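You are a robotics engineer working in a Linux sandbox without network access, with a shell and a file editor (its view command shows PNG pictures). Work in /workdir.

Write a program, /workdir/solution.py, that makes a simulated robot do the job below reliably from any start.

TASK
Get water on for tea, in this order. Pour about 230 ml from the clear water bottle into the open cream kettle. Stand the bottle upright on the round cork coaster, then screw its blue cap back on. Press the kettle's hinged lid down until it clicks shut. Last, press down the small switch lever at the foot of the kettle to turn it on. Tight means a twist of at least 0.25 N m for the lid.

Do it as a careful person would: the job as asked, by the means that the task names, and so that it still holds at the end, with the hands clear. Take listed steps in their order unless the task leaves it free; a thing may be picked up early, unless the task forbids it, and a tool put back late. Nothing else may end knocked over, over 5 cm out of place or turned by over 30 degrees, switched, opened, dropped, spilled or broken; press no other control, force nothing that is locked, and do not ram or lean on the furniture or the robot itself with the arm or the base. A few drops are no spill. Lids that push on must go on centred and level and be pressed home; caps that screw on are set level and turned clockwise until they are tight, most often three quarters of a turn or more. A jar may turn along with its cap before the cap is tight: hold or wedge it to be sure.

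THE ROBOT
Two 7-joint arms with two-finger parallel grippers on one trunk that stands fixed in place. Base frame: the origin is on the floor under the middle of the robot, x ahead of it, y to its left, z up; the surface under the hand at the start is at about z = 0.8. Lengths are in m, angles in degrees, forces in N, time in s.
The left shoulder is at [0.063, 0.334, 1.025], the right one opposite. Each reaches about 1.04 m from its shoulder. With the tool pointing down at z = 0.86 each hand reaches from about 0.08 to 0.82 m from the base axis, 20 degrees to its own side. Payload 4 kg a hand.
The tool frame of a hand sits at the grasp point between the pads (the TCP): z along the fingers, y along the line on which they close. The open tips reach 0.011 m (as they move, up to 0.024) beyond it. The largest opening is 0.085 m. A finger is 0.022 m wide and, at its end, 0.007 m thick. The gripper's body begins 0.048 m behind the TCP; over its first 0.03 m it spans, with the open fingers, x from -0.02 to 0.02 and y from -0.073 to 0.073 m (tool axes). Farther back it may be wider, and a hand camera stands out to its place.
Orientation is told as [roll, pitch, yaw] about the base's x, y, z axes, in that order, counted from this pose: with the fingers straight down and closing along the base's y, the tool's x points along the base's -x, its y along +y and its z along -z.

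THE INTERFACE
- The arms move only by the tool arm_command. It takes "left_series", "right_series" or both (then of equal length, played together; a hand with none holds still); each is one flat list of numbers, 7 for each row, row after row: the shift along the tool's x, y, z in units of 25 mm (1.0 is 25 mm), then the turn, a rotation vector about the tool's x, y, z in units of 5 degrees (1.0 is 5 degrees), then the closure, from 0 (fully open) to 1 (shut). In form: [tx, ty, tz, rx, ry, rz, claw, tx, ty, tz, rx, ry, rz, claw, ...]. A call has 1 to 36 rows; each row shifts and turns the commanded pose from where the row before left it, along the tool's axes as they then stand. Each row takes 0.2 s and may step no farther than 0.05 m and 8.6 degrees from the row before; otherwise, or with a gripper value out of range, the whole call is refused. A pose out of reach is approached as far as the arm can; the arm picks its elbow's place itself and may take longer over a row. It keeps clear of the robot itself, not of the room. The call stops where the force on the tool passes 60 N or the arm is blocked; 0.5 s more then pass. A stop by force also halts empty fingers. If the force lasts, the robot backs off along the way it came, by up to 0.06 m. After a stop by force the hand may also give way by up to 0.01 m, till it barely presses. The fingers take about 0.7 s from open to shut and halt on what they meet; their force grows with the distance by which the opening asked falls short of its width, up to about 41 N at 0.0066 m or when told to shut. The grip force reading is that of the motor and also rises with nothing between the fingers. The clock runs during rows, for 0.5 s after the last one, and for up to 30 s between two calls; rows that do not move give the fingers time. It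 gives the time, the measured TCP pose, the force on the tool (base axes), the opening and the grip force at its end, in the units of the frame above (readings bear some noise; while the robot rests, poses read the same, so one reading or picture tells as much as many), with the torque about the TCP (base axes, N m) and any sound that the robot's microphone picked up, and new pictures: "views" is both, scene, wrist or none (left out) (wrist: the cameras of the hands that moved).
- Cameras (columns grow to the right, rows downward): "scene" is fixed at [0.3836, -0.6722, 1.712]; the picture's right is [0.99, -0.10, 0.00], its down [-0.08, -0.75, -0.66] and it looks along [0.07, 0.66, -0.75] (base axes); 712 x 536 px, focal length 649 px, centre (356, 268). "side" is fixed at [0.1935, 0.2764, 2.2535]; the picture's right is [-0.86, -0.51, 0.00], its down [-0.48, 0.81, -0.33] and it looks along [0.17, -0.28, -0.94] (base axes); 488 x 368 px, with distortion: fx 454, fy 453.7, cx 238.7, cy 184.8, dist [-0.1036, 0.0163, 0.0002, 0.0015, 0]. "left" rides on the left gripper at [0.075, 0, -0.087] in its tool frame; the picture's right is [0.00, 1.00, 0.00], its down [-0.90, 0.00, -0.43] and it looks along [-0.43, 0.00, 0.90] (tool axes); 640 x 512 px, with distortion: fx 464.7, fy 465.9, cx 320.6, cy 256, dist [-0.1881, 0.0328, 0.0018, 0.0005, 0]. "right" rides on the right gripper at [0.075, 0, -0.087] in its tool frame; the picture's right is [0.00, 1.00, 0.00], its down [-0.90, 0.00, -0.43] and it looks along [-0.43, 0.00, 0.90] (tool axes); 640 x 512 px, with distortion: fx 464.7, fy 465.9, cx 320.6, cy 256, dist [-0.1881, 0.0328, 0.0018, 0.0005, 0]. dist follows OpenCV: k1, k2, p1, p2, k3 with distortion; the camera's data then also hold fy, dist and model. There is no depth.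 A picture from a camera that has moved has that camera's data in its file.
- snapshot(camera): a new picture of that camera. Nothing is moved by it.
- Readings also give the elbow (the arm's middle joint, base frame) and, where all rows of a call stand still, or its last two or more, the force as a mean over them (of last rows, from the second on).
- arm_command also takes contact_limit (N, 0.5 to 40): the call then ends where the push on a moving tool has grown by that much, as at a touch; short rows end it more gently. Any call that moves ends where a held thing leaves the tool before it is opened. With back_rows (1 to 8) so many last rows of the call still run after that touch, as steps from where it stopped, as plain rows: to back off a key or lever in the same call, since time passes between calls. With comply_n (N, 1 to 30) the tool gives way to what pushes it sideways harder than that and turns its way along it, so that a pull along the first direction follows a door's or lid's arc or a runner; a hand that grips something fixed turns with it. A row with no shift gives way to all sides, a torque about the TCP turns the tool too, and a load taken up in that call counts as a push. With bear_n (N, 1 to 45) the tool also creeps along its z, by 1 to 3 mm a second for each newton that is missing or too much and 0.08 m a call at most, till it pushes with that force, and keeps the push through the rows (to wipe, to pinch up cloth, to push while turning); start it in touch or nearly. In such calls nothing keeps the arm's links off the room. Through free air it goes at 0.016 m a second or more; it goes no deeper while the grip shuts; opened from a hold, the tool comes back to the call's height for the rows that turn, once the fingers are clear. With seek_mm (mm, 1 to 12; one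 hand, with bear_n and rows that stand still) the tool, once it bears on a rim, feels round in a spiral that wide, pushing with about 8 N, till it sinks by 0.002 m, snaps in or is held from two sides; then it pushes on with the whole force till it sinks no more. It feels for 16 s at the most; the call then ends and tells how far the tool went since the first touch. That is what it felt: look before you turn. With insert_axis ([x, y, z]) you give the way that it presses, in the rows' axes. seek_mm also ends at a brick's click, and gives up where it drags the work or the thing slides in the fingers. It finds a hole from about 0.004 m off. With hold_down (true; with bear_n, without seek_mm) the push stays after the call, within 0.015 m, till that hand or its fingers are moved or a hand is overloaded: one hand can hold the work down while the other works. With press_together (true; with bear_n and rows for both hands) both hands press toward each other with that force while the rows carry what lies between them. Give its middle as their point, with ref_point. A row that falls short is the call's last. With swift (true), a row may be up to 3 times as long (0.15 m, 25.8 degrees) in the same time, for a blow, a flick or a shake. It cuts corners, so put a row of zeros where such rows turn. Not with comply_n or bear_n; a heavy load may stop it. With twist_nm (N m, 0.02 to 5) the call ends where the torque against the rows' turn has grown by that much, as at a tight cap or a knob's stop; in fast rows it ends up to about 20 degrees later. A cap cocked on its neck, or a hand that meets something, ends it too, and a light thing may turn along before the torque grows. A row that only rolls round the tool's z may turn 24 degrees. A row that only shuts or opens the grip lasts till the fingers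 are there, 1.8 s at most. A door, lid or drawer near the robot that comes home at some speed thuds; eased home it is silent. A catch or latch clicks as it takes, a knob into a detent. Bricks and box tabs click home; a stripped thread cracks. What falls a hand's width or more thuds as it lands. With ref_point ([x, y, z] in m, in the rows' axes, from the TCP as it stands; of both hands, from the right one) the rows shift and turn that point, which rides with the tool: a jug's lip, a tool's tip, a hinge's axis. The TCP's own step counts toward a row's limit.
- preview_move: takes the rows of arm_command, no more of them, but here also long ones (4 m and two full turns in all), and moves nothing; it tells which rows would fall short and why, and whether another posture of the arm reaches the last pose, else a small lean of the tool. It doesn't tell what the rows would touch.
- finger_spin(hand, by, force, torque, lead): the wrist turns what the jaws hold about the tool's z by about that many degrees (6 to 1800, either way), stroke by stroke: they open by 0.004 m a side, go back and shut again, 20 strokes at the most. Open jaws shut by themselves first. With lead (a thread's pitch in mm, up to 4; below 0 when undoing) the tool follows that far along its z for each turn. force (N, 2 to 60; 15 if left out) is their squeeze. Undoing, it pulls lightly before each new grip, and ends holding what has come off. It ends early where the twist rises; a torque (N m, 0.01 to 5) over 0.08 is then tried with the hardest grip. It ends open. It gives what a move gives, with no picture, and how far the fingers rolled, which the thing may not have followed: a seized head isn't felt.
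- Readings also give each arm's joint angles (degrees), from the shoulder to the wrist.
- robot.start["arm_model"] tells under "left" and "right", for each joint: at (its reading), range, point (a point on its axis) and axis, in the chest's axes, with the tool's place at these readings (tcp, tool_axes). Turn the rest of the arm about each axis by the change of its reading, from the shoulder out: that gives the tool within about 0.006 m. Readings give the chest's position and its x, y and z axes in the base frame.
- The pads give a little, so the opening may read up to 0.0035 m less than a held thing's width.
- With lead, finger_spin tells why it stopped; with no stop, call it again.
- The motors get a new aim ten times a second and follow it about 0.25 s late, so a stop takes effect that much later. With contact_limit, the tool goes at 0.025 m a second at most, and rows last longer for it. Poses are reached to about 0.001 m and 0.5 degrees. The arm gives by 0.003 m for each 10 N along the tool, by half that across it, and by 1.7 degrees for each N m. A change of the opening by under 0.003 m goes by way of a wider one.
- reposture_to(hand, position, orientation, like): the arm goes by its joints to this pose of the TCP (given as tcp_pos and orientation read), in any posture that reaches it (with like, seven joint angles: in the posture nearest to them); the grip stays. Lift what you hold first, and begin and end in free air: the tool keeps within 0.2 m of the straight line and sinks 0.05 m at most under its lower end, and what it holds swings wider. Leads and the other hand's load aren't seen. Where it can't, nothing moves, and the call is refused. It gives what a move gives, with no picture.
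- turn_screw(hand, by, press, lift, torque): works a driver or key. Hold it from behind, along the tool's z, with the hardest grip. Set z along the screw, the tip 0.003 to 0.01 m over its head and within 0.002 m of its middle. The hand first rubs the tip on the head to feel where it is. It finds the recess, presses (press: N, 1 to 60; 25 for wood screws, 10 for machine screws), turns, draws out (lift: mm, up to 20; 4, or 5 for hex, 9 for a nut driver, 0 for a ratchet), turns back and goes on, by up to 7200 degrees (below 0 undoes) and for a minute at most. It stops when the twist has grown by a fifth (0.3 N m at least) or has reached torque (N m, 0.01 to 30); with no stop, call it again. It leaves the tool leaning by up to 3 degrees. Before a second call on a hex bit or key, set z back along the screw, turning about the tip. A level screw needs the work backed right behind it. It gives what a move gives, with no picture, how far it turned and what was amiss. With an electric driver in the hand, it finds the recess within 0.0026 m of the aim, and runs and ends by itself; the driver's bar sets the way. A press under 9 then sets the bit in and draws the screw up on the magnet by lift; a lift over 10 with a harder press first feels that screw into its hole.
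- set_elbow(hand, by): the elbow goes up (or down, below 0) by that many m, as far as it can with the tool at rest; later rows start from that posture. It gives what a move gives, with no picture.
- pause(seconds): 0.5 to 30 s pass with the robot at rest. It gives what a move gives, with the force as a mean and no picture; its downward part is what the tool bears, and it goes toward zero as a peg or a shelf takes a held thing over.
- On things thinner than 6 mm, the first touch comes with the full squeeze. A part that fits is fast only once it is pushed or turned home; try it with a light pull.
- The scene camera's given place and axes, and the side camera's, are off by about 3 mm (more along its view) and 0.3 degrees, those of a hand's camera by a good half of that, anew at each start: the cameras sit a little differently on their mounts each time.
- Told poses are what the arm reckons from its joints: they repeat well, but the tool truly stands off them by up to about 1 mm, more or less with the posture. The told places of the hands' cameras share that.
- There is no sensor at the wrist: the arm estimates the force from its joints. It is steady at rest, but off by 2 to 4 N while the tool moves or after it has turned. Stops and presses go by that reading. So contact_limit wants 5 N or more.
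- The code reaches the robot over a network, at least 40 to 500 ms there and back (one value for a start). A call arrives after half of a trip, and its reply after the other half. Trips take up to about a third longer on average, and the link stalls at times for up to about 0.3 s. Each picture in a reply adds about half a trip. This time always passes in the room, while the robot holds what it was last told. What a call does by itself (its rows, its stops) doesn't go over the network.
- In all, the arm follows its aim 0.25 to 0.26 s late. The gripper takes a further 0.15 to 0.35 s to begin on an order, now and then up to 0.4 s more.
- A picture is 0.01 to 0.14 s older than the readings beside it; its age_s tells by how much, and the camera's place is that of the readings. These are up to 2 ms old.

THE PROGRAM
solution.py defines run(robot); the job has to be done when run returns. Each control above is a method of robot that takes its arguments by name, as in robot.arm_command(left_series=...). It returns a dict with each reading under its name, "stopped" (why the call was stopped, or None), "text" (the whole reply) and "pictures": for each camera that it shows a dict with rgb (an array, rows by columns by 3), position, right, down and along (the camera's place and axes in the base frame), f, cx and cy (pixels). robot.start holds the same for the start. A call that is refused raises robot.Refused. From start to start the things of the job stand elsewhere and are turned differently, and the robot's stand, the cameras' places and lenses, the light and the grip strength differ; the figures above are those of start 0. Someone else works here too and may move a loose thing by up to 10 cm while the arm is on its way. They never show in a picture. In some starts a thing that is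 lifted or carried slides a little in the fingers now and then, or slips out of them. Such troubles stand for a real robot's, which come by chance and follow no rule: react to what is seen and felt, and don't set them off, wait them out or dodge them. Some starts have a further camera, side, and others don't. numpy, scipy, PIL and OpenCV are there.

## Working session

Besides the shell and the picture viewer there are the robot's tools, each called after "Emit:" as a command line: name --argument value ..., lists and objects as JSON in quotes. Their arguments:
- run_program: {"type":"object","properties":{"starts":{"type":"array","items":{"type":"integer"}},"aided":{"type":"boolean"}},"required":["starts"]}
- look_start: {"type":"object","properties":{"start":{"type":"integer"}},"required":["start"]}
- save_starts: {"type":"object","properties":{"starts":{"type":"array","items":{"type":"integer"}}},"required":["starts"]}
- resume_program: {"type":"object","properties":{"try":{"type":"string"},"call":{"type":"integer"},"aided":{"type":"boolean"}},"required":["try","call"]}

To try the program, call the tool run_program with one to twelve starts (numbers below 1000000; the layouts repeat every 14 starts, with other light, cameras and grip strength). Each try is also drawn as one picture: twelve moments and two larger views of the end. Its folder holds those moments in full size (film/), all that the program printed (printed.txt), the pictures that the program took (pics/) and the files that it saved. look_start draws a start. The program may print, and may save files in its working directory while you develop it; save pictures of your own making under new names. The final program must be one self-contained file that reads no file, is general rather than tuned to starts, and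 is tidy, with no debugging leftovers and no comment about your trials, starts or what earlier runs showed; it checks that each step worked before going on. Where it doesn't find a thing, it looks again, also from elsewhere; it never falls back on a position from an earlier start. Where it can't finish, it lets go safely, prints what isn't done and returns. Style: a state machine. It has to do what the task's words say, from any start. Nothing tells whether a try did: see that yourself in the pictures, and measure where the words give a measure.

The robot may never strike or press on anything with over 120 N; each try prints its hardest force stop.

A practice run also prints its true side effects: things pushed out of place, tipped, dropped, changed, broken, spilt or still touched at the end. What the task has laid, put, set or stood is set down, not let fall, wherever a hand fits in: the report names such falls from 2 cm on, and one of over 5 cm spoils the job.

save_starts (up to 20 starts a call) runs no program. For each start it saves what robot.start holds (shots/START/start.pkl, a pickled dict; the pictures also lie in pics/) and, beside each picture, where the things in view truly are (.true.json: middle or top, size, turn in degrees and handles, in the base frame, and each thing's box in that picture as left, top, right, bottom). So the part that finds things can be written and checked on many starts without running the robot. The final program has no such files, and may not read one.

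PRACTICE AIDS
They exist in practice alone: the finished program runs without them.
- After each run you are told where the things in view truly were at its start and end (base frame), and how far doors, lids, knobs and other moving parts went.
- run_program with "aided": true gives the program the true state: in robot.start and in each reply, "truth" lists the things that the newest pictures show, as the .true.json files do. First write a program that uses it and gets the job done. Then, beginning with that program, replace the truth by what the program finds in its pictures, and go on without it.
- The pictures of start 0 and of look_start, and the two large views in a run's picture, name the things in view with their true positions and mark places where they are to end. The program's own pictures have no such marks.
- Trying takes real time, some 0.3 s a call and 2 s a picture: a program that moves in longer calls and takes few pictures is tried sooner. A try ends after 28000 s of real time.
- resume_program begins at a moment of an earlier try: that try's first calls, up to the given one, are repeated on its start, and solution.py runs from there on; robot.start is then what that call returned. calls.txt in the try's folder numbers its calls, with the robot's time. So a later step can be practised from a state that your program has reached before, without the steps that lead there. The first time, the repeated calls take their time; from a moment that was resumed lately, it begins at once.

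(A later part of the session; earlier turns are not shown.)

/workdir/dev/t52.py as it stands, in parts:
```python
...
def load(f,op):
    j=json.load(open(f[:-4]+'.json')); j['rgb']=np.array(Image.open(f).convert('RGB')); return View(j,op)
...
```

```bash
cd /workdir; cat dev/src/a_geometry.py dev/src/b_view.py dev/src/c_match.py
```

```text
"""Get water on for tea: pour, stand the bottle on its coaster, cap it, shut the kettle, switch it on.

run() steps through the states of Job. The things are found in the pictures of the two hand cameras
by their known shapes and colours; whatever else stands on the table is mapped by stereo and avoided.
Lengths are in m, angles in degrees, volumes in ml.
"""
import contextlib
import copy
import math
from collections import Counter
from enum import Enum
from functools import cached_property
from typing import NamedTuple

import cv2
import numpy as np
from scipy.spatial import cKDTree
from scipy.spatial.transform import Rotation

# ---------------------------------------------------------------- the things

POUR_ML = 230
CAP_TORQUE, CAP_LEAD = 0.5, 2.7   # N m, and mm a turn

TABLE_Z = 0.8
TABLE_MIDDLE, TABLE_REACH = np.array([0.61, 0.075, TABLE_Z]), (0.35, 0.6, 0)
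LANE_X, LANE_Z = 0.42, 1.22   # the hands cross the room here, above the things and in front of the wall shelf
UNDER_SHELF_Z = 1.08          # the highest that a hand pointing down may be beyond the lane
ELBOW_MIN_Y = -0.56           # keeps the right elbow off the side wall
MAST = (-0.09, 0.0)           # the robot's own, between its arms
HOME_POSTURE = (0, -27, 0, 113, 0, 44, 0)

BOTTLE_RADIUS, BOTTLE_HEIGHT = 0.032, 0.213
BOTTLE_INSIDE = ([0.0015, 0.008, 0.133, 0.14, 0.192, 0.213], [0.025, 0.0305, 0.0305, 0.0295, 0.0115, 0.011])
RING_RADIUS, RING_HEIGHT, LABEL_TOP = 0.0156, 0.201, 0.12
CAP_RADIUS, CAP_HEIGHT, CAP_GRIP_HEIGHT, CAP_SEAT_HEIGHT = 0.0153, 0.012, 0.026, 0.204
CAP_SINKS = 0.004   # at least, from lying on the lip to sitting on the thread
COASTER_RADIUS, COASTER_HEIGHT, ON_COASTER = 0.05, 0.006, 0.014

# The kettle's frame: on the table under its axis, x toward the spout, z up.
KETTLE_HEIGHT = 0.21
LID_HINGE, LID_OPEN = np.array([-0.064, 0.0, 0.215]), 82
LID_KNOB = np.array([0.011, 0.0, 0.243])
SWITCH_HEADING, SWITCH_RADIUS, SWITCH_HEIGHT = 120, 0.116, 0.042


class Setback(Exception):
    """A step did not come out as it should."""


def require(condition, complaint):
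    if not condition:
        raise Setback(complaint)


# ---------------------------------------------------------------- geometry

UP = np.array([0.0, 0.0, 1.0])
FINGERS_DOWN = np.diag([-1.0, 1.0, -1.0])
CAMERA_MOUNT = np.array([0.075, 0.0, -0.087])
CAMERA_PITCH = 25.5


def turn(axis, degrees):
    return Rotation.from_rotvec(np.radians(degrees) * np.asarray(axis, float)).as_matrix()


def turn_between(axes, other):
    """The rotation vector, in degrees and in the first frame, that leads to the second."""
    return Rotation.from_matrix(axes.T @ other).as_rotvec(degrees=True)


def level(heading):
    """The level unit vector (or vectors) of a heading; 0 is ahead, 90 is to the left."""
    angle = np.radians(heading)
    return np.stack([np.cos(angle), np.sin(angle), np.zeros_like(angle)], axis=-1)


def heading_of(vector):
    return math.degrees(math.atan2(vector[1], vector[0]))


def aim(heading, dip):
    """Tool axes with the fingers pointing along a heading, dipped below level, and the camera on top."""
    sin, cos = math.sin(math.radians(dip)), math.cos(math.radians(dip))
    along, top = cos * level(heading) - sin * UP, sin * level(heading) + cos * UP
    return np.column_stack([top, np.cross(along, top), along])


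def camera_pose(place, heading, dip):
    """The tool pose that puts the hand's camera at a place, looking along a heading and dip."""
    axes = aim(heading, dip - CAMERA_PITCH)
    return np.asarray(place, float) - axes @ CAMERA_MOUNT, axes


def looking_at(target, heading, dip, distance):
    return camera_pose(target - distance * aim(heading, dip)[:, 2], heading, dip)


def along(poses, step, swing):
    """The straight ways from pose to pose, as poses at most a step and a swing apart."""
    way = [poses[0]]
    for start, end in zip(poses, poses[1:]):
        shift, rotation = end[0] - start[0], turn_between(start[1], end[1])
        count = max(1, math.ceil(max(np.linalg.norm(shift) / step, np.linalg.norm(rotation) / swing)))
        way += [(start[0] + share * shift, start[1] @ turn(rotation, share))
                for share in np.arange(1, count + 1) / count]
    return way


def on_lane(place):
    return np.array([min(place[0], LANE_X), place[1], LANE_Z])


def way_out(place, axes):
    """The way by which a hand backs off, rises out of whatever is near and comes forward to the lane."""
    back = place - 0.02 * axes[:, 2]
    above = np.array([*back[:2], max(back[2], UNDER_SHELF_Z if axes[2, 2] < -0.8 else 1.16)])
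    front = np.array([*on_lane(above)[:2], above[2]])
    return [(stop, axes) for stop in (back, above, front, on_lane(above))]


def apart(place, other):
    """The level distance between two places."""
    return math.hypot(place[0] - other[0], place[1] - other[1])


def hand_spheres(opening):
    """Spheres (x, y, z, radius) in the tool frame that cover a hand with that finger opening."""
    reach = np.interp(opening, [0.03, 0.06, 0.085], [0.024, 0.02, 0.011])
    knuckle = np.interp(opening, [0.03, 0.085], [0.052, 0.06])
    pad = opening / 2 + 0.005
    spheres = [(0, 0, z, 0.04) for z in (-0.09, -0.12, -0.15)]
    spheres += [(0, 0, z, 0.048) for z in np.arange(-0.18, -0.36, -0.03)]
    spheres += [(-0.037, 0, -0.1, 0.022), (0.08, 0, -0.1, 0.021)]
    for side in (-1, 1):
        spheres += [(x, side * pad, reach - z, 0.007) for x in (-0.005, 0.005) for z in (0.006, 0.018, 0.03)]
        spheres += [(0, side * (pad + 0.008), reach - 0.042, 0.016), (0, side * knuckle, -0.055, 0.017),
                    (0, side * knuckle, -0.075, 0.017), (0.055, side * 0.026, -0.148, 0.022)]
    return np.array(spheres)


class Grasp(NamedTuple):
    """How a hand has the upright bottle: its dip, its height over the foot, and how far short of the axis it is."""
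    dip: float
    height: float
    short: float

    @classmethod
    def by_axis(cls, ring, lower):
        """The grasp that has the bottle's ring, and a lower point of its axis, at these places in the tool frame."""
        dip = math.degrees(math.atan2(lower[2] - ring[2], ring[0] - lower[0]))
        ahead, _, above = aim(0, dip) @ ring
        return cls(dip, RING_HEIGHT - above, ahead)

    def on_axis(self, height):
        """In the tool frame, the bottle's axis at that height over its foot."""
        return aim(0, self.dip).T @ [self.short, 0, height - self.height]

    def pose(self, foot, heading, back=0.0):
        """The hand's pose with the bottle's foot there, or that far back on its way to it."""
        place = foot + self.height * UP - self.short * level(heading)
        return place - back * aim(heading, LOW_GRASP.dip)[:, 2], aim(heading, self.dip)


LOW_GRASP = Grasp(35, 0.115, 0.004)         # well below the bottle's shoulder, so that it still holds after a slide
STEADYING_GRASP = Grasp(18, 0.128, 0.005)   # leaves the neck free for the other hand


# ---------------------------------------------------------------- water

SLICE = 0.0002
SLICE_HEIGHTS = np.arange(BOTTLE_INSIDE[0][0], BOTTLE_HEIGHT, SLICE)
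SLICE_RADII = np.interp(SLICE_HEIGHTS, *BOTTLE_INSIDE)
SLICE_VOLUMES = np.cumsum(1e6 * SLICE * math.pi * SLICE_RADII ** 2)
LIP_HEAD = 0.0018   # how far the water stands over the lip when its flow has died down


def volume_below(height):
    """The water in the upright bottle when it stands that high."""
    return float(np.interp(height, SLICE_HEIGHTS, SLICE_VOLUMES))


def height_of(volume):
    return float(np.interp(volume, SLICE_VOLUMES, SLICE_HEIGHTS))


def tilt_that_keeps(volume):
    """The tilt at which the bottle has all but stopped running with that much left in it."""
    tilts = np.arange(100.0, 55.0, -0.25)
    angles = np.radians(tilts)[:, None]
    depth = (LIP_HEAD + (BOTTLE_HEIGHT - SLICE_HEIGHTS) * np.cos(angles)) / np.sin(angles)
    chord = np.clip((SLICE_RADII[-1] - depth) / SLICE_RADII, -1, 1)
    kept = 1e6 * SLICE * (SLICE_RADII ** 2 * (np.arccos(chord) - chord * np.sqrt(1 - chord ** 2))).sum(axis=1)
    return float(np.interp(volume, kept, tilts))


# ---------------------------------------------------------------- pictures

class View:
    """A picture of a hand's camera, with the means to look up points of the room in it."""

    def __init__(self, picture, opening):
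        self.rgb = np.asarray(picture["rgb"], np.float32)
        self.origin = np.array(picture["position"], float)
        self.axes = Rotation.from_matrix(np.column_stack([picture[k] for k in ("right", "down", "along")])).as_matrix()
        self.focal = np.array([picture["f"], picture.get("fy", picture["f"])], float)
        self.centre = np.array([picture["cx"], picture["cy"]], float)
        self.dist = np.array(picture.get("dist", [0] * 5), float)
        self.free = self._not_fingers(opening)

    def _not_fingers(self, opening):
        tool_to_camera = np.array([[0, 1, 0], [-1, 0, 0], [0, 0, 1]]) @ turn([0, 1, 0], CAMERA_PITCH)
        free = np.ones(self.rgb.shape[:2], np.float32)
        for *centre, radius in hand_spheres(opening):
            local = tool_to_camera @ (centre - CAMERA_MOUNT)
            if centre[2] > -0.06:
                column, row = self._pixels(local)
                cv2.circle(free, (int(column), int(row)), int(1.2 * self.focal[0] * radius / local[2]), 0, -1)
        return free

    def _pixels(self, local):
        x, y = (local[..., i] / np.maximum(local[..., 2], 1e-6) for i in (0, 1))
        k1, k2, p1, p2, k3 = self.dist
        r2 = np.minimum(x * x + y * y, 1.5)
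        gain = 1 + r2 * (k1 + r2 * (k2 + r2 * k3))
        bent = np.stack([x * gain + 2 * p1 * x * y + p2 * (r2 + 2 * x * x),
                         y * gain + 2 * p2 * x * y + p1 * (r2 + 2 * y * y)], axis=-1)
        return np.clip(bent * self.focal + self.centre, -1e4, 1e4)

    def in_frame(self, origin, axes):
        """The same picture for points told in another frame."""
        view = copy.copy(self)
        view.origin, view.axes = axes.T @ (self.origin - origin), axes.T @ self.axes
        return view

    def project(self, points):
        return self._pixels((np.asarray(points) - self.origin) @ self.axes)

    def sample(self, channel, points):
        """A channel's values where the points are seen; NaN outside the picture or behind the fingers."""
        pixels = self.project(points).astype(np.float32)
        grid = pixels.reshape(len(pixels), -1, 2)
        values = cv2.remap(channel, grid, None, cv2.INTER_LINEAR)
        seen = cv2.remap(self.free, grid, None, cv2.INTER_LINEAR) > 0.99
        return np.where(seen, values, np.nan).reshape(pixels.shape[:-1])

    @cached_property
    def logs(self):
        return np.log(cv2.GaussianBlur(self.rgb, (0, 0), 0.7) + 8)

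    @cached_property
    def light(self):
        return self.logs.mean(axis=2)

    @cached_property
    def blue(self):
        return self.logs[..., 2] - (self.logs[..., 0] + self.logs[..., 1]) / 2

    @cached_property
    def cork(self):
        return cv2.GaussianBlur(self.light / 2 - self.blue, (0, 0), 1.0)

    @cached_property
    def soft(self):
        return cv2.GaussianBlur(self.light, (0, 0), 0.8)

    @cached_property
    def cool(self):
        return cv2.GaussianBlur(self.logs[..., 1:].mean(axis=2) - self.logs[..., 0], (0, 0), 0.8)


# ---------------------------------------------------------------- finding things

class Marks:
    """Probes on a thing, in its own frame: a channel is higher at each high point than at its low points.

    A probe counts only from the side that its normal faces; a zero normal faces all sides.
    """

    def __init__(self, channel, contrast, high, lows, normals=None):
        self.channel, self.contrast = channel, contrast
        self.points = np.array([high, *lows], np.float32)
        self.normals = np.zeros_like(high) if normals is None else normals

    def agreement(self, view, places, axes):
        """For each place of the thing: the summed agreement (-1 to 1 a probe), and the probes seen and facing."""
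        points, normals = self.points @ axes.T, self.normals @ axes.T
        facing = (view.origin - places) @ normals.T >= (points[0] * normals).sum(axis=1)
        values = view.sample(getattr(view, self.channel), places[:, None, None] + points)
        step = np.clip((values[:, 0] - values[:, 1:].max(axis=1)) / self.contrast, -1, 1)
        seen = facing & np.isfinite(step)
        return np.array([np.where(seen, step, 0).sum(axis=1), seen.sum(axis=1), facing.sum(axis=1)])


def votes(shape, view, places, axes):
    """How well a shape (a list of Marks) fits each place in one view, and how much of it is seen there."""
    fit_and_share = np.zeros((2, len(places)))
    pixels = view.project(places + axes @ shape[0].points[0].mean(axis=0))
    near = np.flatnonzero((np.abs(pixels - view.centre) < 1.3 * view.centre).all(axis=1))
    for chunk in np.array_split(near, len(near) // 4000 + 1) if len(near) else []:
        counts = sum(marks.agreement(view, places[chunk], axes) for marks in shape)
        fit_and_share[:, chunk] = counts[:2] / np.maximum(counts[2], 1)
    return fit_and_share


def score(shape, views, places, axes=np.eye(3), doubt=0.0):
    """How well a shape fits each place in these views, from -1 to 1; few views count for less by the doubt."""
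    fit, share = sum(votes(shape, view, np.atleast_2d(places), axes) for view in views)
    return fit / np.maximum(share + doubt, 0.7)


def grid(centre, reach, pitch):
    """Places on a grid round a centre, out to a reach along x, y and z."""
    lines = (pitch * np.arange(-round(r / pitch), round(r / pitch) + 1) for r in reach)
    return centre + np.stack(np.meshgrid(*lines), axis=-1).reshape(-1, 3)


def refine(thing, views, place, margin, free, axes):
    """Moves a thing along the free axes to its best fit, with probes ever closer to its edges."""
    finest = max(0.0004, 1.5 * min(np.linalg.norm(view.origin - place) / view.focal[0] for view in views))
    while True:
        shape = thing(margin)
        for _ in range(4):
            places = grid(place, 0.75 * margin * free, margin / 4)
            place, before = places[score(shape, views, places, axes).argmax()], place
            if np.abs(place - before).max() < 0.6 * margin:
                break
        if margin <= finest:
            return place
        margin = max(margin / 2, finest)


def search(thing, views, centre, reach, margin, axes=np.eye(3)):
    """The place round a centre that fits a thing best, and its score."""
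    shape, doubt = thing(margin), 0.15 * (len(views) - 1)
    places = grid(centre, reach, margin)
    scores = score(shape, views, places, axes, doubt)
    found, enough = [], 0.7 * scores.max()
    while len(found) < 3 and scores.max() >= enough:
        peak = places[scores.argmax()]
        scores[np.linalg.norm(places - peak, axis=1) < 4 * margin] = -1
        place = refine(thing, views, peak, margin, np.sign(reach), axes)
        found.append((place, score(shape, views, place, axes, doubt)[0]))
    return max(found, key=lambda entry: entry[1], default=(centre, 0.0))


def outline(channel, contrast, radius, bottom, top, margin, count=16):
    """The outline of an upright cylinder seen from above: its near bottom edge and its far top edge."""
    out = np.tile(level(np.arange(count) * 360 / count), (2, 1))
    side = np.repeat([[1], [-1]], count, axis=0)
    edge = radius * out + np.where(side > 0, bottom, top) * UP
    return Marks(channel, contrast, edge - margin * out, [edge + margin * out], side * out)


def cap_shape(margin):
    return [outline("blue", 0.5, CAP_RADIUS, 0, CAP_HEIGHT, margin)]


def coaster_shape(margin):
    return [outline("cork", 0.5, COASTER_RADIUS, 0, COASTER_HEIGHT, margin, 24)]


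def ring_shape(margin):
    """The blue ring on the bottle's neck, about its own middle: one line from afar, two edges from close by."""
    count = 12 if margin > 0.002 else 24
    out = np.tile(level(np.arange(count) * 360 / count), (2, 1))
    side = np.repeat([[1], [-1]], count, axis=0)
    away = out - side * UP
    outer, inner = RING_RADIUS * out - 0.0015 * side * UP, 0.014 * out + 0.0015 * side * UP
    if margin > 0.002:
        return [Marks("blue", 0.25, (outer + inner) / 2, [outer + margin * away, inner - margin * away], side * out)]
    return [Marks("blue", 0.4, edge - step * away, [edge + step * away], side * out)
            for edge, step in ((outer, 0.7 * margin), (inner, -0.7 * margin))]


def near_ring_shape(margin):
    """The near half of that ring, which is all that the camera of the hand that holds the bottle sees of it."""
    out = level(np.linspace(95, 265, 25))
    away = out + 0.65 * out[:, :1] * UP
    outer, inner = RING_RADIUS * out + 0.0015 * out[:, :1] * UP, 0.014 * out + 0.0015 * UP
    if margin > 0.002:
        return [Marks("blue", 0.25, (outer + inner) / 2, [outer + margin * away, inner - margin * away])]
    return [Marks("blue", 0.6, edge - step * away, [edge + step * away])
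            for edge, step in ((outer, margin / 2), (inner, -margin / 2))]


def kettle_foot(margin):
    out = level(np.arange(0, 360, 15))
    edge = 0.08 * out + 0.036 * UP
    return [Marks("light", 1.0, edge - margin * out, [edge + margin * out], out)]


def kettle_rim(margin):
    out = level(np.r_[45:140:15, -45:-140:-15])
    edge = 0.0555 * out + KETTLE_HEIGHT * UP
    return [Marks("light", 0.7, edge + min(margin, 0.003) * out, [edge - margin * out])]


def open_lid():
    """The top of the dark lid as it stands open, against the wall."""
    out, raised = level(np.arange(-45, 46, 15)), turn([0, -1, 0], LID_OPEN)
    high, low = (LID_HINGE + ([0.064, 0, 0.003] + radius * out) @ raised.T for radius in (0.075, 0.05))
    return [Marks("light", 0.4, high, [low])]


def kettle_gauge(margin):
    out, across = level(78.3), level(168.3)
    middle = np.linspace(0.075 * out + 0.066 * UP, 0.065 * out + 0.153 * UP, 8)
    side = np.repeat([across, -across], 8, axis=0)
    edge = np.tile(middle, (2, 1)) + 0.0124 * side
    return [Marks("light", 0.4, edge + margin * side, [edge - margin * side], np.tile(out, (16, 1)))]


def water_shape(margin):
    out = level(np.arange(0, 360, 6))
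    return [Marks("cool", 0.065, (0.0302 - margin) * out, [(0.0302 + margin) * out])]


def find(thing, views, centre, reach, margin, least, name, axes=np.eye(3)):
    """The place round a centre that fits a thing best, if it fits well enough."""
    place, fit = search(thing, views, centre, reach, margin, axes)
    require(fit > least, f"{name} is not to be seen")
    return place


def spot(thing, views, height, margin, slack, least, name):
    """Roughly where a thing is on the table. The views do not quite agree, so each has some margins of slack."""
    places, shape = grid(TABLE_MIDDLE, TABLE_REACH, margin), thing(margin)
    rows, window = len(np.unique(places[:, 1])), (2 * slack + 1, 2 * slack + 1)
    tallies = [votes(shape, view, places + height * UP, np.eye(3)).reshape(2, rows, -1) for view in views]
    scores = sum(cv2.dilate(fit, np.ones(window)) for fit, _ in tallies)
    scores /= sum(share for _, share in tallies) + 0.135 * len(views)
    best = cv2.blur(scores, window).argmax()
    require(scores.flat[best] > least, f"{name} is not to be seen")
    return places[best]


def find_bottle(view, foot, reach):
    ring = find(ring_shape, [view], foot + RING_HEIGHT * UP, (reach, reach, 0), 0.003, 0.3, "the bottle")
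    return ring - RING_HEIGHT * UP


def find_held_ring(view, dip):
    """The ring's place in a view in the tool frame, when the hand has the bottle at about that dip."""
    axes, middle = aim(0, dip).T, LOW_GRASP.on_axis(RING_HEIGHT - 0.018)
    upright = view.in_frame(middle, axes)
    return middle + axes @ find(near_ring_shape, [upright], 0 * UP, (0.027, 0.006, 0.024), 0.003, 0.45, "the neck")


def find_kettle(views, centre, reach):
    """The kettle's place and heading, and whether its lid is open."""
    def body(margin):
        return kettle_foot(margin) + [outline("light", -0.7, 0.059, KETTLE_HEIGHT, KETTLE_HEIGHT, margin + 0.004)]

    def shut(margin):
        return kettle_foot(margin) + kettle_gauge(margin)

    def opened(margin):
        return shut(margin) + kettle_rim(margin)

    def gauge_fit(heading, margin=0.004):
        return score(kettle_gauge(margin), views, place, turn(UP, heading), 0.15 * len(views))[0]

    place = find(body, views, centre, reach, 0.006, 0.35, "the kettle")
    heading = max(np.arange(-180, 180, 1.5), key=gauge_fit)
    require(gauge_fit(heading) > 0.25, "the kettle's water gauge is not to be seen")
    axes, in_the_level = turn(UP, heading), np.array([1, 1, 0])
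    place = refine(opened, views, place, 0.004, in_the_level, axes)
    is_open = sum(score(shape, views, place, axes)[0] for shape in (open_lid(), kettle_rim(0.003))) > 0.72
    if not is_open:
        place = refine(shut, views, place, 0.004, in_the_level, axes)
    return place, max(heading + np.arange(-4, 4.1, 0.5), key=lambda other: gauge_fit(other, 0.002)), is_open


def is_capped(view, foot):
    """Whether the bottle that stands there is blue all over its top, where a bare neck has only its ring."""
    cap, fit = search(cap_shape, [view], foot + CAP_SEAT_HEIGHT * UP, (0.009, 0.009, 0), 0.003)
    top = view.sample(view.blue, grid(cap + CAP_HEIGHT * UP, (0.008, 0.008, 0), 0.001)[None])
    return fit > 0.4 and np.nanpercentile(top, 30) > np.median(view.blue) + 0.25


def is_lit(view, paddle):
    """Whether a blue lamp shines on the switch's paddle."""
    points = grid(paddle, (0.025, 0.025, 0), 0.001)[None]
    blue, light = (view.sample(channel, points) for channel in (view.blue, view.light))
    return np.any((blue > np.nanmedian(blue) + 0.3) & (light > np.nanmedian(light) + 0.4))
```

```bash
cd /workdir; ls runs/032_start58; cat runs/032_start58/printed.txt | head; cat dev/x_faults.py; cat dev/x_truth.py; cat dev/dbg.py; cat dev/src/e_hand.py
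```

```text
calls.txt
film
film.png
job_0_start.pkl
job_105_pour.pkl
job_119_stand_bottle.pkl
job_24_take_bottle.pkl
job_2_survey.pkl
job_42_pour.pkl
job_56_recover.pkl
job_68_survey.pkl
job_90_take_bottle.pkl
log.txt
pics
printed.txt
solution.py
fault 0.008 12 0
pour: too little has been poured

# ---- injected faults (development only): the bottle is gripped higher and turned, as after slides
_LAY={1:(.773,.127),2:(.669,.131),5:(.802,.168),6:(.741,.116),8:(.705,.111),12:(.61,.206)}
_INJ={1:(.028,0,1),2:(.008,12,0),5:(.008,-12,0),6:(.02,8,1),8:(.02,-8,1),12:(.018,0,0)}
_F={'armed':True}
_move=Hand.move
def _m(self,*poses,**k):
    if self.side=='right' and k.get('step')==.005 and _F['armed'] and len(poses)==1:
        _F['armed']=False; key=min(_LAY,key=lambda k:apart(_LAY[k],self.place)); up,tr,lax=_INJ[key]; log('INJECT',key,up,tr,lax); print('fault',up,tr,lax)
        if lax: globals()['SAFE_SLIDE']=.05
        self.grip(.15); _move(self,(self.place+up*UP,self.axes@turn([0,1,0],tr)),step=.005,swing=3,within=.002); self.grip(SHUT)
        poses=[(poses[0][0]+up*UP,poses[0][1])]
    return _move(self,*poses,**k)
Hand.move=_m

# ---- log the true grasp at each picture
def _look2(self):
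    r=self.robot.snapshot(camera=self.side)
    for t in r.get('truth') or []:
        if t['name']=='water bottle' and self.side=='right' and .05<self.opening<.07:
            d=np.array(t['centre'])-self.place; hd=heading_of(self.axes[:,2])
            log('      TRUE ahead %.0f left %.0f up %.0f tilt %s handdip %.1f'%(d@level(hd)*1000,d@level(hd+90)*1000,d[2]*1000,t['tilt'],-np.degrees(np.arcsin(self.axes[2,2]))))
    return View(r["pictures"][self.side], self.opening)
Hand.look=_look2

# ================= development log
import os,time,traceback,pickle
_L=open('log.txt','w')
def log(*a): print(*a,file=_L,flush=True)
np.set_printoptions(suppress=True,precision=4,linewidth=220)
class _Spy:
    def __init__(s,r): s.r=r; s.start=r.start; s.Refused=r.Refused; s.n=0; s.seen={}
    def __getattr__(s,name):
        f=getattr(s.r,name)
        def call(**kw):
            s.n+=1
            try: r=f(**kw)
            except s.Refused as e: log(s.n,name,'REFUSED',e); s.n-=1; raise
            if name=='snapshot':
                log(s.n,'snap',kw['camera'])
                for t in r.get('truth') or []:
                    c=t.get('centre',t.get('top')); k=t['name']+str(np.round(t['size'][0],2) if t['name']=='lid' else '')
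                    if c is None: continue
                    if k=='coaster': c=c[:2]
                    if k in s.seen and .002<np.abs(np.subtract(c,s.seen[k])).max() and (t['name'] in('water bottle','coaster','kettle','lid') or np.abs(np.subtract(c,s.seen[k])).max()<.12): log('      TRUTH',k,s.seen[k],'->',c,t.get('tilt',''))
                    s.seen[k]=c
                return r
            h=kw.get('hand') or ('left' if 'left_series' in kw else 'right')
            x=[l[:200] for l in r['text'].split('\n') if l and not l.startswith(('left_','right_','chest','clock','truth')) and 'joints allow' not in l]
            if name=='preview_move': log(s.n,'preview',h,x)
            else: log(s.n,name[:7],h[0],'t',r['clock'],r[h+'_tcp_pos'],'w',r[h+'_gripper_width'],'q',[round(q) for q in r[h+'_joint angles']],'F',r[h+'_contact_force'],{k:v for k,v in kw.items() if 'series' not in k and k not in('hand','position','orientation','like')} or '',x or '')
            return r
        return call
def _wrap(owner,name,show):
    f=getattr(owner,name) if owner else globals()[name]
    def g(*a,**k):
        r=f(*a,**k); log('   ',name,show(a,r)); return r
    setattr(owner,name,g) if owner else globals().__setitem__(name,g)
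_search=search
def search(*a):
    r=_search(*a)
    log('    search %s %s fit %.2f d %s'%(a[0].__name__,r[0],r[1],((r[0]-a[2])*1000).round(1)))
    return r
_wrap(None,'find_kettle',lambda a,r:r)
_wrap(Hand,'wait',lambda a,r:'tilt %.2f'%np.degrees(np.arcsin(min(1,abs(a[0].axes[2,1])))))
_wrap(None,'is_lit',lambda a,r:r)
_wrap(None,'is_capped',lambda a,r:r)
_wrap(Job,'ranked',lambda a,r:[(k,round(a[0].clutter.clearance(a[1][k],a[2])*1000)) for k in r[:5]])
_wrap(Job,'carrying_way',lambda a,r:(r,round(a[0].right.arm.ease(a[0].right.joints,[a[0].right.pose,*a[1][r]]),2)))
_wrap(Hand,'set_out',lambda a,r:(r,round(a[0].arm.ease(a[0].joints,a[1]),2)))
_g=lambda g:'dip %.1f h %.1f short %.1f'%(g.dip,g.height*1000,g.short*1000)
_wrap(Job,'look_at_held_bottle',lambda a,r:_g(a[0].grasp)+' slid %.1f'%(1000*(a[0].grasp.height-a[0].grip_height)))
_wrap(Job,'water_left',lambda a,r:('%.0f ml, gone %.0f'%(r,a[0].full_ml-r),_g(a[0].grasp)))
_wrap(Job,'close_on_bottle',lambda a,r:_g(a[0].grasp))
_wrap(None,'spot',lambda a,r:(a[6],r))
_wrap(Job,'look_at_held_cap',lambda a,r:a[0].cap_in_hand)
for _s in State:
    def _mk(n,f):
        def g(self):
            log('==',n,'after call',self.robot.n,'cpu',round(time.process_time()),'full',self.full_ml)
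            pickle.dump({k:(tuple(v) if k=='grasp' and v else v.points if k=='clutter' and v else None if k=='setbacks' else [x.value for x in v] if k=='done' else v) for k,v in self.__dict__.items() if k not in('robot','left','right')}|{'closures':(self.left.closure,self.right.closure)},open(f'job_{self.robot.n}_{n}.pkl','wb'))
            try: return f(self)
            except Setback as e: log('!! SETBACK',n,e); raise
        return g
    setattr(Job,_s.value,_mk(_s.value,getattr(Job,_s.value)))
_run=run
def run(robot):
    try:
        if 'RESUME' in globals():
            spy=_Spy(robot); spy.start={**robot.pause(seconds=.5),'arm_model':ARM_MODEL}; spy.n=RESUME_N+1; job=Job(spy); d=pickle.loads(RESUME)
            job.left.closure,job.right.closure=d.pop('closures'); d['clutter']=d['clutter'] is not None and Clutter(d['clutter']) or None
            d.pop('setbacks',0); d['grasp']=d.get('grasp') and Grasp(*d['grasp']); d['done']={State(x) for x in d['done']}; job.__dict__.update(d); job.run(State(RESUME_STATE))
        else: _run(_Spy(robot))
    except Exception: t=traceback.format_exc(); log(t); print(t[-300:])
_wrap(Job,'lower_cap',lambda a,r:round(a[0].cap_over_lip()*1000,1))

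# ---------------------------------------------------------------- the arms

class Arm:
    """An arm's joints, to foresee its postures: it follows the rows with the least joint motion."""

    def __init__(self, start, side):
        model, chest = start["arm_model"][side], np.array(start["chest position"])
        self.at, self.range = np.array(model["at"]), np.array(model["range"])
        self.points, self.directions = np.array(model["point"]) + chest, np.array(model["axis"])
        self.tcp, self.tool = np.array(model["tcp"]) + chest, np.array(model["tool_axes"]).T

    def step(self, joints, pose):
        """Steps the joints toward a pose. Also gives the elbow's place and the miss before that step."""
        axes, shift, points, directions = np.eye(3), np.zeros(3), [], []
        turns = Rotation.from_rotvec(self.directions * (joints - self.at)[:, None], degrees=True).as_matrix()
        for point, direction, rotation in zip(self.points, self.directions, turns):
            points.append(axes @ point + shift)
            directions.append(axes @ direction)
            shift, axes = shift + axes @ (point - rotation @ point), axes @ rotation
        tcp = axes @ self.tcp + shift
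        miss = np.r_[pose[0] - tcp, 0.3 * Rotation.from_matrix(pose[1] @ (axes @ self.tool).T).as_rotvec()]
        effect = np.hstack([np.cross(directions, tcp - np.array(points)), 0.3 * np.array(directions)])
        change = np.degrees(effect @ np.linalg.solve(effect.T @ effect + 1e-5 * np.eye(6), miss))
        return joints + change / max(1, np.abs(change).max() / 15), points[3], np.linalg.norm(miss)

    def ease(self, joints, poses):
        """1 if the arm follows the poses off its joints' ends, its elbow bent, high and clear; below 0 if hardly."""
        ease = 1.0
        for pose in along(poses, 0.02, 4):
            joints, elbow, miss = self.step(self.step(joints, pose)[0], pose)
            spare = min((joints - self.range[:, 0]).min(), (self.range[:, 1] - joints).min())
            ease = min(ease, spare / 10, (joints[3] - 15) / 20, 2 - miss / 0.015, (elbow[2] - 1.05) / 0.2,
                       (elbow[1] - ELBOW_MIN_Y) / 0.08, (apart(elbow, MAST) - 0.15) / 0.05)
            if ease < -1:
                break
        return ease

    def postures(self, pose):
        """Postures for a pose, with the elbow leaning either way and the wrist bent either way."""
        heading = heading_of(pose[0] - 0.31 * pose[1][:, 2] - self.points[1])
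        for lean in (0, -30, 30, -60, 60):
            joints = np.array([heading + lean, 25, lean, 100, 0, 45, 0])
            for _ in range(25):
                joints = self.step(joints, pose)[0]
            for posture in (joints, joints * [1, 1, 1, 1, 1, -1, 1] + [0, 0, 0, 0, 180, 0, 180]):
                yield (posture + 180) % 360 - 180


class Hand:
    """One arm, moved through poses: pairs of the TCP's place and the tool's axes in the base frame."""

    def __init__(self, robot, side):
        self.robot, self.side, self.arm = robot, side, Arm(robot.start, side)
        self.outward = 1 if side == "left" else -1
        self.home = (np.array([LANE_X, 0.09 + 0.45 * self.outward, LANE_Z]), aim(15 + 15 * self.outward, 40))
        self.closure, self.clicks = 0.0, 0
        self.note(robot.start)

    def note(self, reply):
        self.place = np.array(reply[f"{self.side}_tcp_pos"], float)
        orientation = Rotation.from_euler("xyz", reply[f"{self.side}_orientation"], degrees=True)
        self.axes = orientation.as_matrix() @ FINGERS_DOWN
        self.joints = np.array(reply[f"{self.side}_joint angles"], float)
        self.opening, self.clock = reply[f"{self.side}_gripper_width"], reply["clock"]
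        self.clicks += any("heard" in line and "click" in line for line in reply.get("text", "").splitlines())
        return reply

    def order(self, control, **arguments):
        """Calls a control and notes the readings. After a refusal they are read anew, as the arm may have moved."""
        try:
            return self.note(getattr(self.robot, control)(**arguments))
        except self.robot.Refused:
            self.note(self.robot.pause(seconds=0.5))
            raise

    @property
    def pose(self):
        return self.place, self.axes

    def in_tool(self, point):
        return self.axes.T @ (point - self.place)

    def in_room(self, point):
        return self.place + self.axes @ point

    def is_at(self, pose, tolerance):
        return (np.linalg.norm(pose[0] - self.place) < tolerance
                and np.linalg.norm(turn_between(self.axes, pose[1])) < 400 * tolerance)

    def _series(self, poses, step, swing):
        way, rows = along([self.pose, *poses], step, swing), []
        for last, pose in zip(way, way[1:]):
            rows += [*(last[1].T @ (pose[0] - last[0]) / 0.025), *(turn_between(last[1], pose[1]) / 5), self.closure]
        return [float(value) for value in rows]

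    def _play(self, series, **limits):
        """Plays rows and tells why they were stopped, if they were."""
        for first in range(0, len(series), 36 * 7):
            part = {f"{self.side}_series": series[first:first + 36 * 7]}
            stopped = self.order("arm_command", **part, **limits)["stopped"]
            if stopped:
                return stopped
        return None

    def move(self, *poses, step=0.035, swing=7.0, within=0.006, **limits):
        """Goes through the poses in free air and makes sure of the last one."""
        for _ in range(3):
            stopped = self._play(self._series(poses, step, swing), **limits)
            require(not stopped, f"the {self.side} hand was stopped: {stopped}")
            if self.is_at(poses[-1], within):
                return
            require(self.is_at(poses[-1], 0.02), f"the {self.side} hand fell short of its aim")
            poses = poses[-1:]
        require(self.is_at(poses[-1], 0.008), f"the {self.side} hand fell short of its aim")

    def shift(self, by, step=0.015):
        self.move((self.place + by, self.axes), step=step)

    def touch(self, shift, force):
        """Shifts slowly till the push has grown by that force, and tells whether it did."""
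        return bool(self._play(self._series([(self.place + shift, self.axes)], 0.002, 1), contact_limit=force))

    def hold_still(self, rows, **limits):
        return self._play(([0.0] * 6 + [self.closure]) * rows, **limits)

    def grip(self, closure):
        self.closure = closure
        self.hold_still(1)
        return self.opening

    def wait(self, seconds):
        end = self.clock + seconds
        while self.clock < end - 0.5:
            self.order("pause", seconds=min(end - self.clock, 2))

    def look(self):
        return View(self.robot.snapshot(camera=self.side)["pictures"][self.side], self.opening)

    def take_posture(self, pose, joints):
        orientation = Rotation.from_matrix(pose[1] @ FINGERS_DOWN).as_euler("xyz", degrees=True)
        self.order("reposture_to", hand=self.side, position=pose[0].tolist(), orientation=orientation.tolist(),
                   like=[float(angle) for angle in joints])
        require(self.is_at(pose, 0.02), f"the {self.side} arm did not take its posture")

    def set_out(self, way, least=-0.5):
        """Goes along the lane to a way's first pose, in a posture that follows that way with that ease, if any does."""
        present = self.arm.ease(self.joints, [self.pose, *way])
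        if present < 0.7:
            postures = [(self.arm.ease(joints, way), joints) for joints in self.arm.postures(way[0])]
            for ease, joints in sorted(postures, key=lambda entry: -entry[0]):
                if ease > max(present + 0.1, least):
                    with contextlib.suppress(self.robot.Refused):
                        self.take_posture(way[0], joints)
                        return True
        if present > least:
            self.move(way[0])
        return present > least

    def go_home(self, withdraw=True):
        """Leaves the long way to the arm's own planner, from farther along the lane if it finds none."""
        if withdraw and not self.is_at(self.home, 0.02):
            self.move(*way_out(*self.pose))
        for _ in range(4):
            with contextlib.suppress(self.robot.Refused):
                return self.take_posture(self.home, HOME_POSTURE)
            self.shift(np.clip(self.home[0] - self.place, -0.1, 0.1), step=0.03)
            self.order("set_elbow", hand=self.side, by=0.2)
        raise Setback(f"the {self.side} arm has no way home")
```

```bash
cd /workdir; f=$(ls shots/0/pics/*scene*.true.json | head -1); python3 -c "
import json,sys
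d=json.load(open('$f'))
for t in (d if isinstance(d,list) else d.get('things',d)): print(t)
" | cut -c1-260; sed -n '/== pour after call 42/,/== recover/p' runs/032_start58/log.txt | cut -c1-210; ls runs/032_start58/pics | tr '\n' ' '
```

```text
{'name': 'water bottle', 'centre': [0.716, -0.034, 0.906], 'size': [0.064, 0.064, 0.213], 'yaw': 76.0, 'tilt': 0, 'foot_top_z': [0.8, 1.013], 'box': [495, 234, 548, 339]}
{'name': 'kettle', 'centre': [0.55, -0.284, 0.914], 'size': [0.219, 0.156, 0.196], 'yaw': -90.0, 'tilt': 0, 'foot_top_z': [0.816, 1.012], 'handles': [[0.55, -0.377, 0.929]], 'box': [390, 324, 503, 524]}
{'name': 'coaster', 'top': [0.428, 0.259, 0.806], 'size': [0.08, 0.08], 'yaw': 88.0}
{'name': 'kettle lid', 'centre': [0.55, -0.305, 1.072], 'handles': [[0.55, -0.327, 1.092]], 'moves': 'turns', 'axis': [1.0, 0.0, 0.0], 'pivot': [0.55, -0.314, 1.015], 'now': 82.0, 'shut_open': [0.0, 82.0], 'box': [422, 356, 526, 423]}
{'name': 'kettle switch', 'centre': [0.453, -0.308, 0.838], 'handles': [[0.449, -0.31, 0.842]], 'moves': 'turns', 'axis': [0.5, -0.87, 0.0], 'pivot': [0.487, -0.288, 0.838], 'now': 0.0, 'shut_open': [0.0, 14.0], 'box': [370, 466, 404, 496]}
{'name': 'lid', 'centre': [0.58, -0.04, 0.907], 'size': [0.082, 0.082, 0.018], 'yaw': -90.0, 'tilt': 0, 'foot_top_z': [0.898, 0.916], 'box': [415, 273, 469, 319]}
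{'name': 'mug', 'centre': [0.44, -0.04, 0.847], 'size': [0.116, 0.078, 0.095], 'yaw': -120.0, 'tilt': 0, 'foot_top_z': [0.8, 0.895], 'handles': [[0.413, -0.087, 0.855]], 'box': [334, 280, 384, 353]}
{'name': 'tumbler', 'centre': [0.43, 0.1, 0.846], 'size': [0.08, 0.078, 0.092], 'yaw': -90.0, 'tilt': 0, 'foot_top_z': [0.8, 0.892], 'box': [318, 229, 364, 293]}
{'name': 'teaspoon', 'centre': [0.385, -0.15, 0.807], 'size': [0.14, 0.029, 0.014], 'yaw': -85.0, 'tilt': 0, 'foot_top_z': [0.8, 0.814], 'handles': [[0.383, -0.131, 0.807]], 'box': [318, 363, 341, 438]}
{'name': 'tea tin', 'centre': [0.58, -0.04, 0.856], 'size': [0.074, 0.074, 0.113], 'yaw': -90.0, 'tilt': 0, 'foot_top_z': [0.8, 0.913], 'box': [412, 296, 466, 351]}
{'name': 'spray bottle', 'centre': [0.62, 0.23, 0.935], 'size': [0.111, 0.058, 0.27], 'yaw': -90.0, 'tilt': 0, 'foot_top_z': [0.8, 1.07], 'box': [416, 91, 455, 241]}
== pour after call 42 cpu 35 full 403.37478069500014
    ranked [(-25, 22), (-35, 20), (-15, 23), (-5, 29)]
    carrying_way (-25, 1.0)
43 arm_com r t 120.4 [0.5879, -0.0306, 1.1371] w 0.0593 q [57, 34, -1, 79, -110, -80, 70] F [-2.0, 1.9, -3.2]  
44 snap right
      TRUTH water bottle [0.555, 0.088, 1.112] -> [0.594, -0.035, 1.121] 1
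      TRUE ahead 7 left -1 up -16 tilt 1 handdip 22.7
    search near_ring_shape [0.0168 0.0001 0.0079] fit 0.97 d [16.8  0.1  7.9]
    search near_ring_shape [0.0168 0.0001 0.0079] fit 0.97 d [16.8  0.1  7.9]
    look_at_held_bottle dip 22.8 h 125.8 short 6.3 slid 7.6
    search kettle_rim [ 0.5512 -0.2037  0.8   ] fit 0.51 d [ 1.9 -5.2  0. ]
45 arm_com r t 126.1 [0.5849, -0.1082, 1.1019] w 0.0597 q [49, 22, 2, 125, -62, -61, -37] F [-1.7, 1.9, -3.4]  
46 arm_com r t 134.2 [0.5882, -0.101, 1.108] w 0.0597 q [47, 27, 0, 128, -53, -73, -66] F [-1.3, 1.8, -3.8]  
47 arm_com r t 136.1 [0.588, -0.0999, 1.1096] w 0.0597 q [47, 28, -1, 128, -52, -74, -69] F [-1.3, 0.9, -3.1]  
48 pause r t 139.0 [0.588, -0.1, 1.1096] w 0.0597 q [47, 28, -1, 128, -52, -74, -69] F [-1.8, 1.1, -2.2] {'seconds': 2} 
49 pause r t 141.9 [0.588, -0.1, 1.1096] w 0.0597 q [47, 28, -1, 128, -52, -74, -69] F [-1.7, 1.2, -2.2] {'seconds': 2} 
50 pause r t 144.9 [0.588, -0.1, 1.1096] w 0.0597 q [47, 28, -1, 128, -52, -74, -69] F [-1.4, 1.7, -2.0] {'seconds': 2} 
51 pause r t 147.8 [0.588, -0.1, 1.1096] w 0.0597 q [47, 28, -1, 128, -52, -74, -69] F [-1.2, 1.5, -1.8] {'seconds': 2} 
52 pause r t 150.7 [0.588, -0.1001, 1.1096] w 0.0597 q [47, 28, -1, 128, -52, -74, -69] F [-1.1, 1.7, -1.6] {'seconds': 2} 
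53 pause r t 153.0 [0.588, -0.1001, 1.1097] w 0.0597 q [47, 28, -1, 128, -52, -74, -69] F [-1.2, 2.2, -1.6] {'seconds': 1.4000000000000057} 
    wait tilt 88.54
54 arm_com r t 159.1 [0.5877, -0.0317, 1.1384] w 0.0593 q [58, 33, 0, 79, -110, -79, 69] F [-1.1, -1.3, -1.5]  
55 pause r t 161.0 [0.5877, -0.0317, 1.1375] w 0.0593 q [58, 33, 0, 79, -110, -79, 70] F [-0.6, 0.0, -2.4] {'seconds': 1.0} 
    wait tilt 0.54
56 snap right
      TRUE ahead 8 left -1 up -16 tilt 2 handdip 22.6
    search near_ring_shape [ 0.0166 -0.0002  0.0079] fit 0.99 d [16.6 -0.2  7.9]
    search near_ring_shape [ 0.0166 -0.0002  0.0079] fit 0.99 d [16.6 -0.2  7.9]
    look_at_held_bottle dip 22.9 h 125.7 short 6.3 slid 7.6
    search water_shape [ 0.5936 -0.0334  1.0862] fit 0.63 d [-0.1  1.1 12.7]
    water_left ('210 ml, gone 193', 'dip 22.6 h 125.7 short 5.9')
!! SETBACK pour too little has been poured
== recover after call 56 cpu 37 full 403.37478069500014
000_left.json 000_left.png 000_right.json 000_right.png 000_scene.json 000_scene.png 000_side.json 000_side.png 006_right.json 006_right.png 008_right.json 008_right.png 011_right.json 011_right.png 013_right.json 013_right.png 015_right.json 015_right.png 020_left.json 020_left.png 022_left.json 022_left.png 024_left.json 024_left.png 027_left.json 027_left.png 029_left.json 029_left.png 037_right.json 037_right.png 040_right.json 040_right.png 042_right.json 042_right.png 046_right.json 046_right.png 052_right.json 052_right.png 055_right.json 055_right.png 057_right.json 057_right.png 074_right.json 074_right.png 091_right.json 091_right.png 093_right.json 093_right.png 095_right.json 095_right.png 098_right.json 098_right.png 100_right.json 100_right.png 103_left.json 103_left.png 105_left.json 105_left.png 108_left.json 108_left.png 110_left.json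 110_left.png 112_left.json 112_left.png 118_right.json 118_right.png 121_right.json 121_right.png 123_right.json 123_right.png 126_right.json 126_right.png 128_right.json 128_right.png 131_right.json 131_right.png 133_right.json 133_right.png 147_right.json 147_right.png 149_left.json 149_left.png 152_left.json 152_left.png 154_left.json 154_left.png 160_left.json 160_left.png 161_left.json 161_left.png 
```

```bash
cd /workdir; python3 -c "
from PIL import Image
import glob
fs=['runs/032_start58/pics/074_right.png','runs/032_start58/pics/118_right.png','runs/032_start58/pics/147_right.png','runs/032_start58/pics/121_right.png']
im=Image.new('RGB',(1280,1024))
for i,f in enumerate(fs): im.paste(Image.open(f),((i%2)*640,(i//2)*512))
im.save('v/g58.png')"; grep -n "water_shape" runs/032_start58/log.txt; cat dev/brief.sh; ls dev
```

```text
49:    search water_shape [0.     0.     0.1407] fit 0.57 d [ 0.   0.  -9.3]
100:    search water_shape [ 0.5936 -0.0334  1.0862] fit 0.63 d [-0.1  1.1 12.7]
211:    search water_shape [ 0.5942 -0.0342  1.0764] fit 0.79 d [1.  0.1 1.4]
#!/bin/sh
# brief.sh RUN... : states, setbacks, stops, truth jumps
for r in "$@"; do echo "#### $r"; grep -h '^!!\|REFUSED\|out of reach\|stopped\|Error\|heard' /workdir/runs/$r/log.txt | grep -v 'force on the tool changed by as much' | sed 's/ w 0.*\] *\[/ [/; s/arm_com //; s/, / /g' | cut -c1-230; done
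_res.py
arm.py
att2.py
base.py
brief.sh
build.sh
cam.py
clean_026.py
cloud0.npy
cloud12.npy
cloud5.npy
cloud9.npy
cloud_0.npy
cloud_1.npy
cloud_10.npy
cloud_11.npy
cloud_12.npy
cloud_13.npy
cloud_2.npy
cloud_3.npy
cloud_4.npy
cloud_5.npy
cloud_6.npy
cloud_7.npy
cloud_8.npy
cloud_9.npy
clouds.py
d1.txt
d2.txt
data.py
dbg.py
dry.py
dry.sh
e1.py
e10.py
e11.py
e2.py
e3.py
e4.py
e5.py
e6.py
e7.py
e8.py
e9.py
ed.py
kin.py
lg.sh
m_bottle_1.txt
m_bottle_2.txt
m_cap_1.txt
m_cap_2.txt
m_coaster_1.txt
m_coaster_2.txt
margins.py
mc.sh
mc.txt
res.py
src
src_v1
src_v2
src_v3
src_v4
src_v5
t1.py
t10.py
t11.py
t12.py
t13.py
t14.py
t15.py
t16.py
t17.py
t18.py
t19.py
t2.py
t20.py
t21.py
t22.py
t23.py
t24.py
t25.py
t26.py
t27.py
t28.py
t29.py
t3.py
t30.py
t31.py
t32.py
t33.py
t34.py
t35.py
t36.py
t37.py
t38.py
t39.py
t4.py
t40.py
t41.py
t42.py
t43.py
t44.py
t45.py
t46.py
t47.py
t48.py
t49.py
t5.py
t50.py
t51.py
t52.py
t53.py
t54.py
t55.py
t56.py
t57.py
t58.py
t6.py
t7.py
t8.py
t9.py
x_faults.py
x_faults_cap.py
x_spill.py
x_stop.py
x_stop2.py
x_truth.py
```

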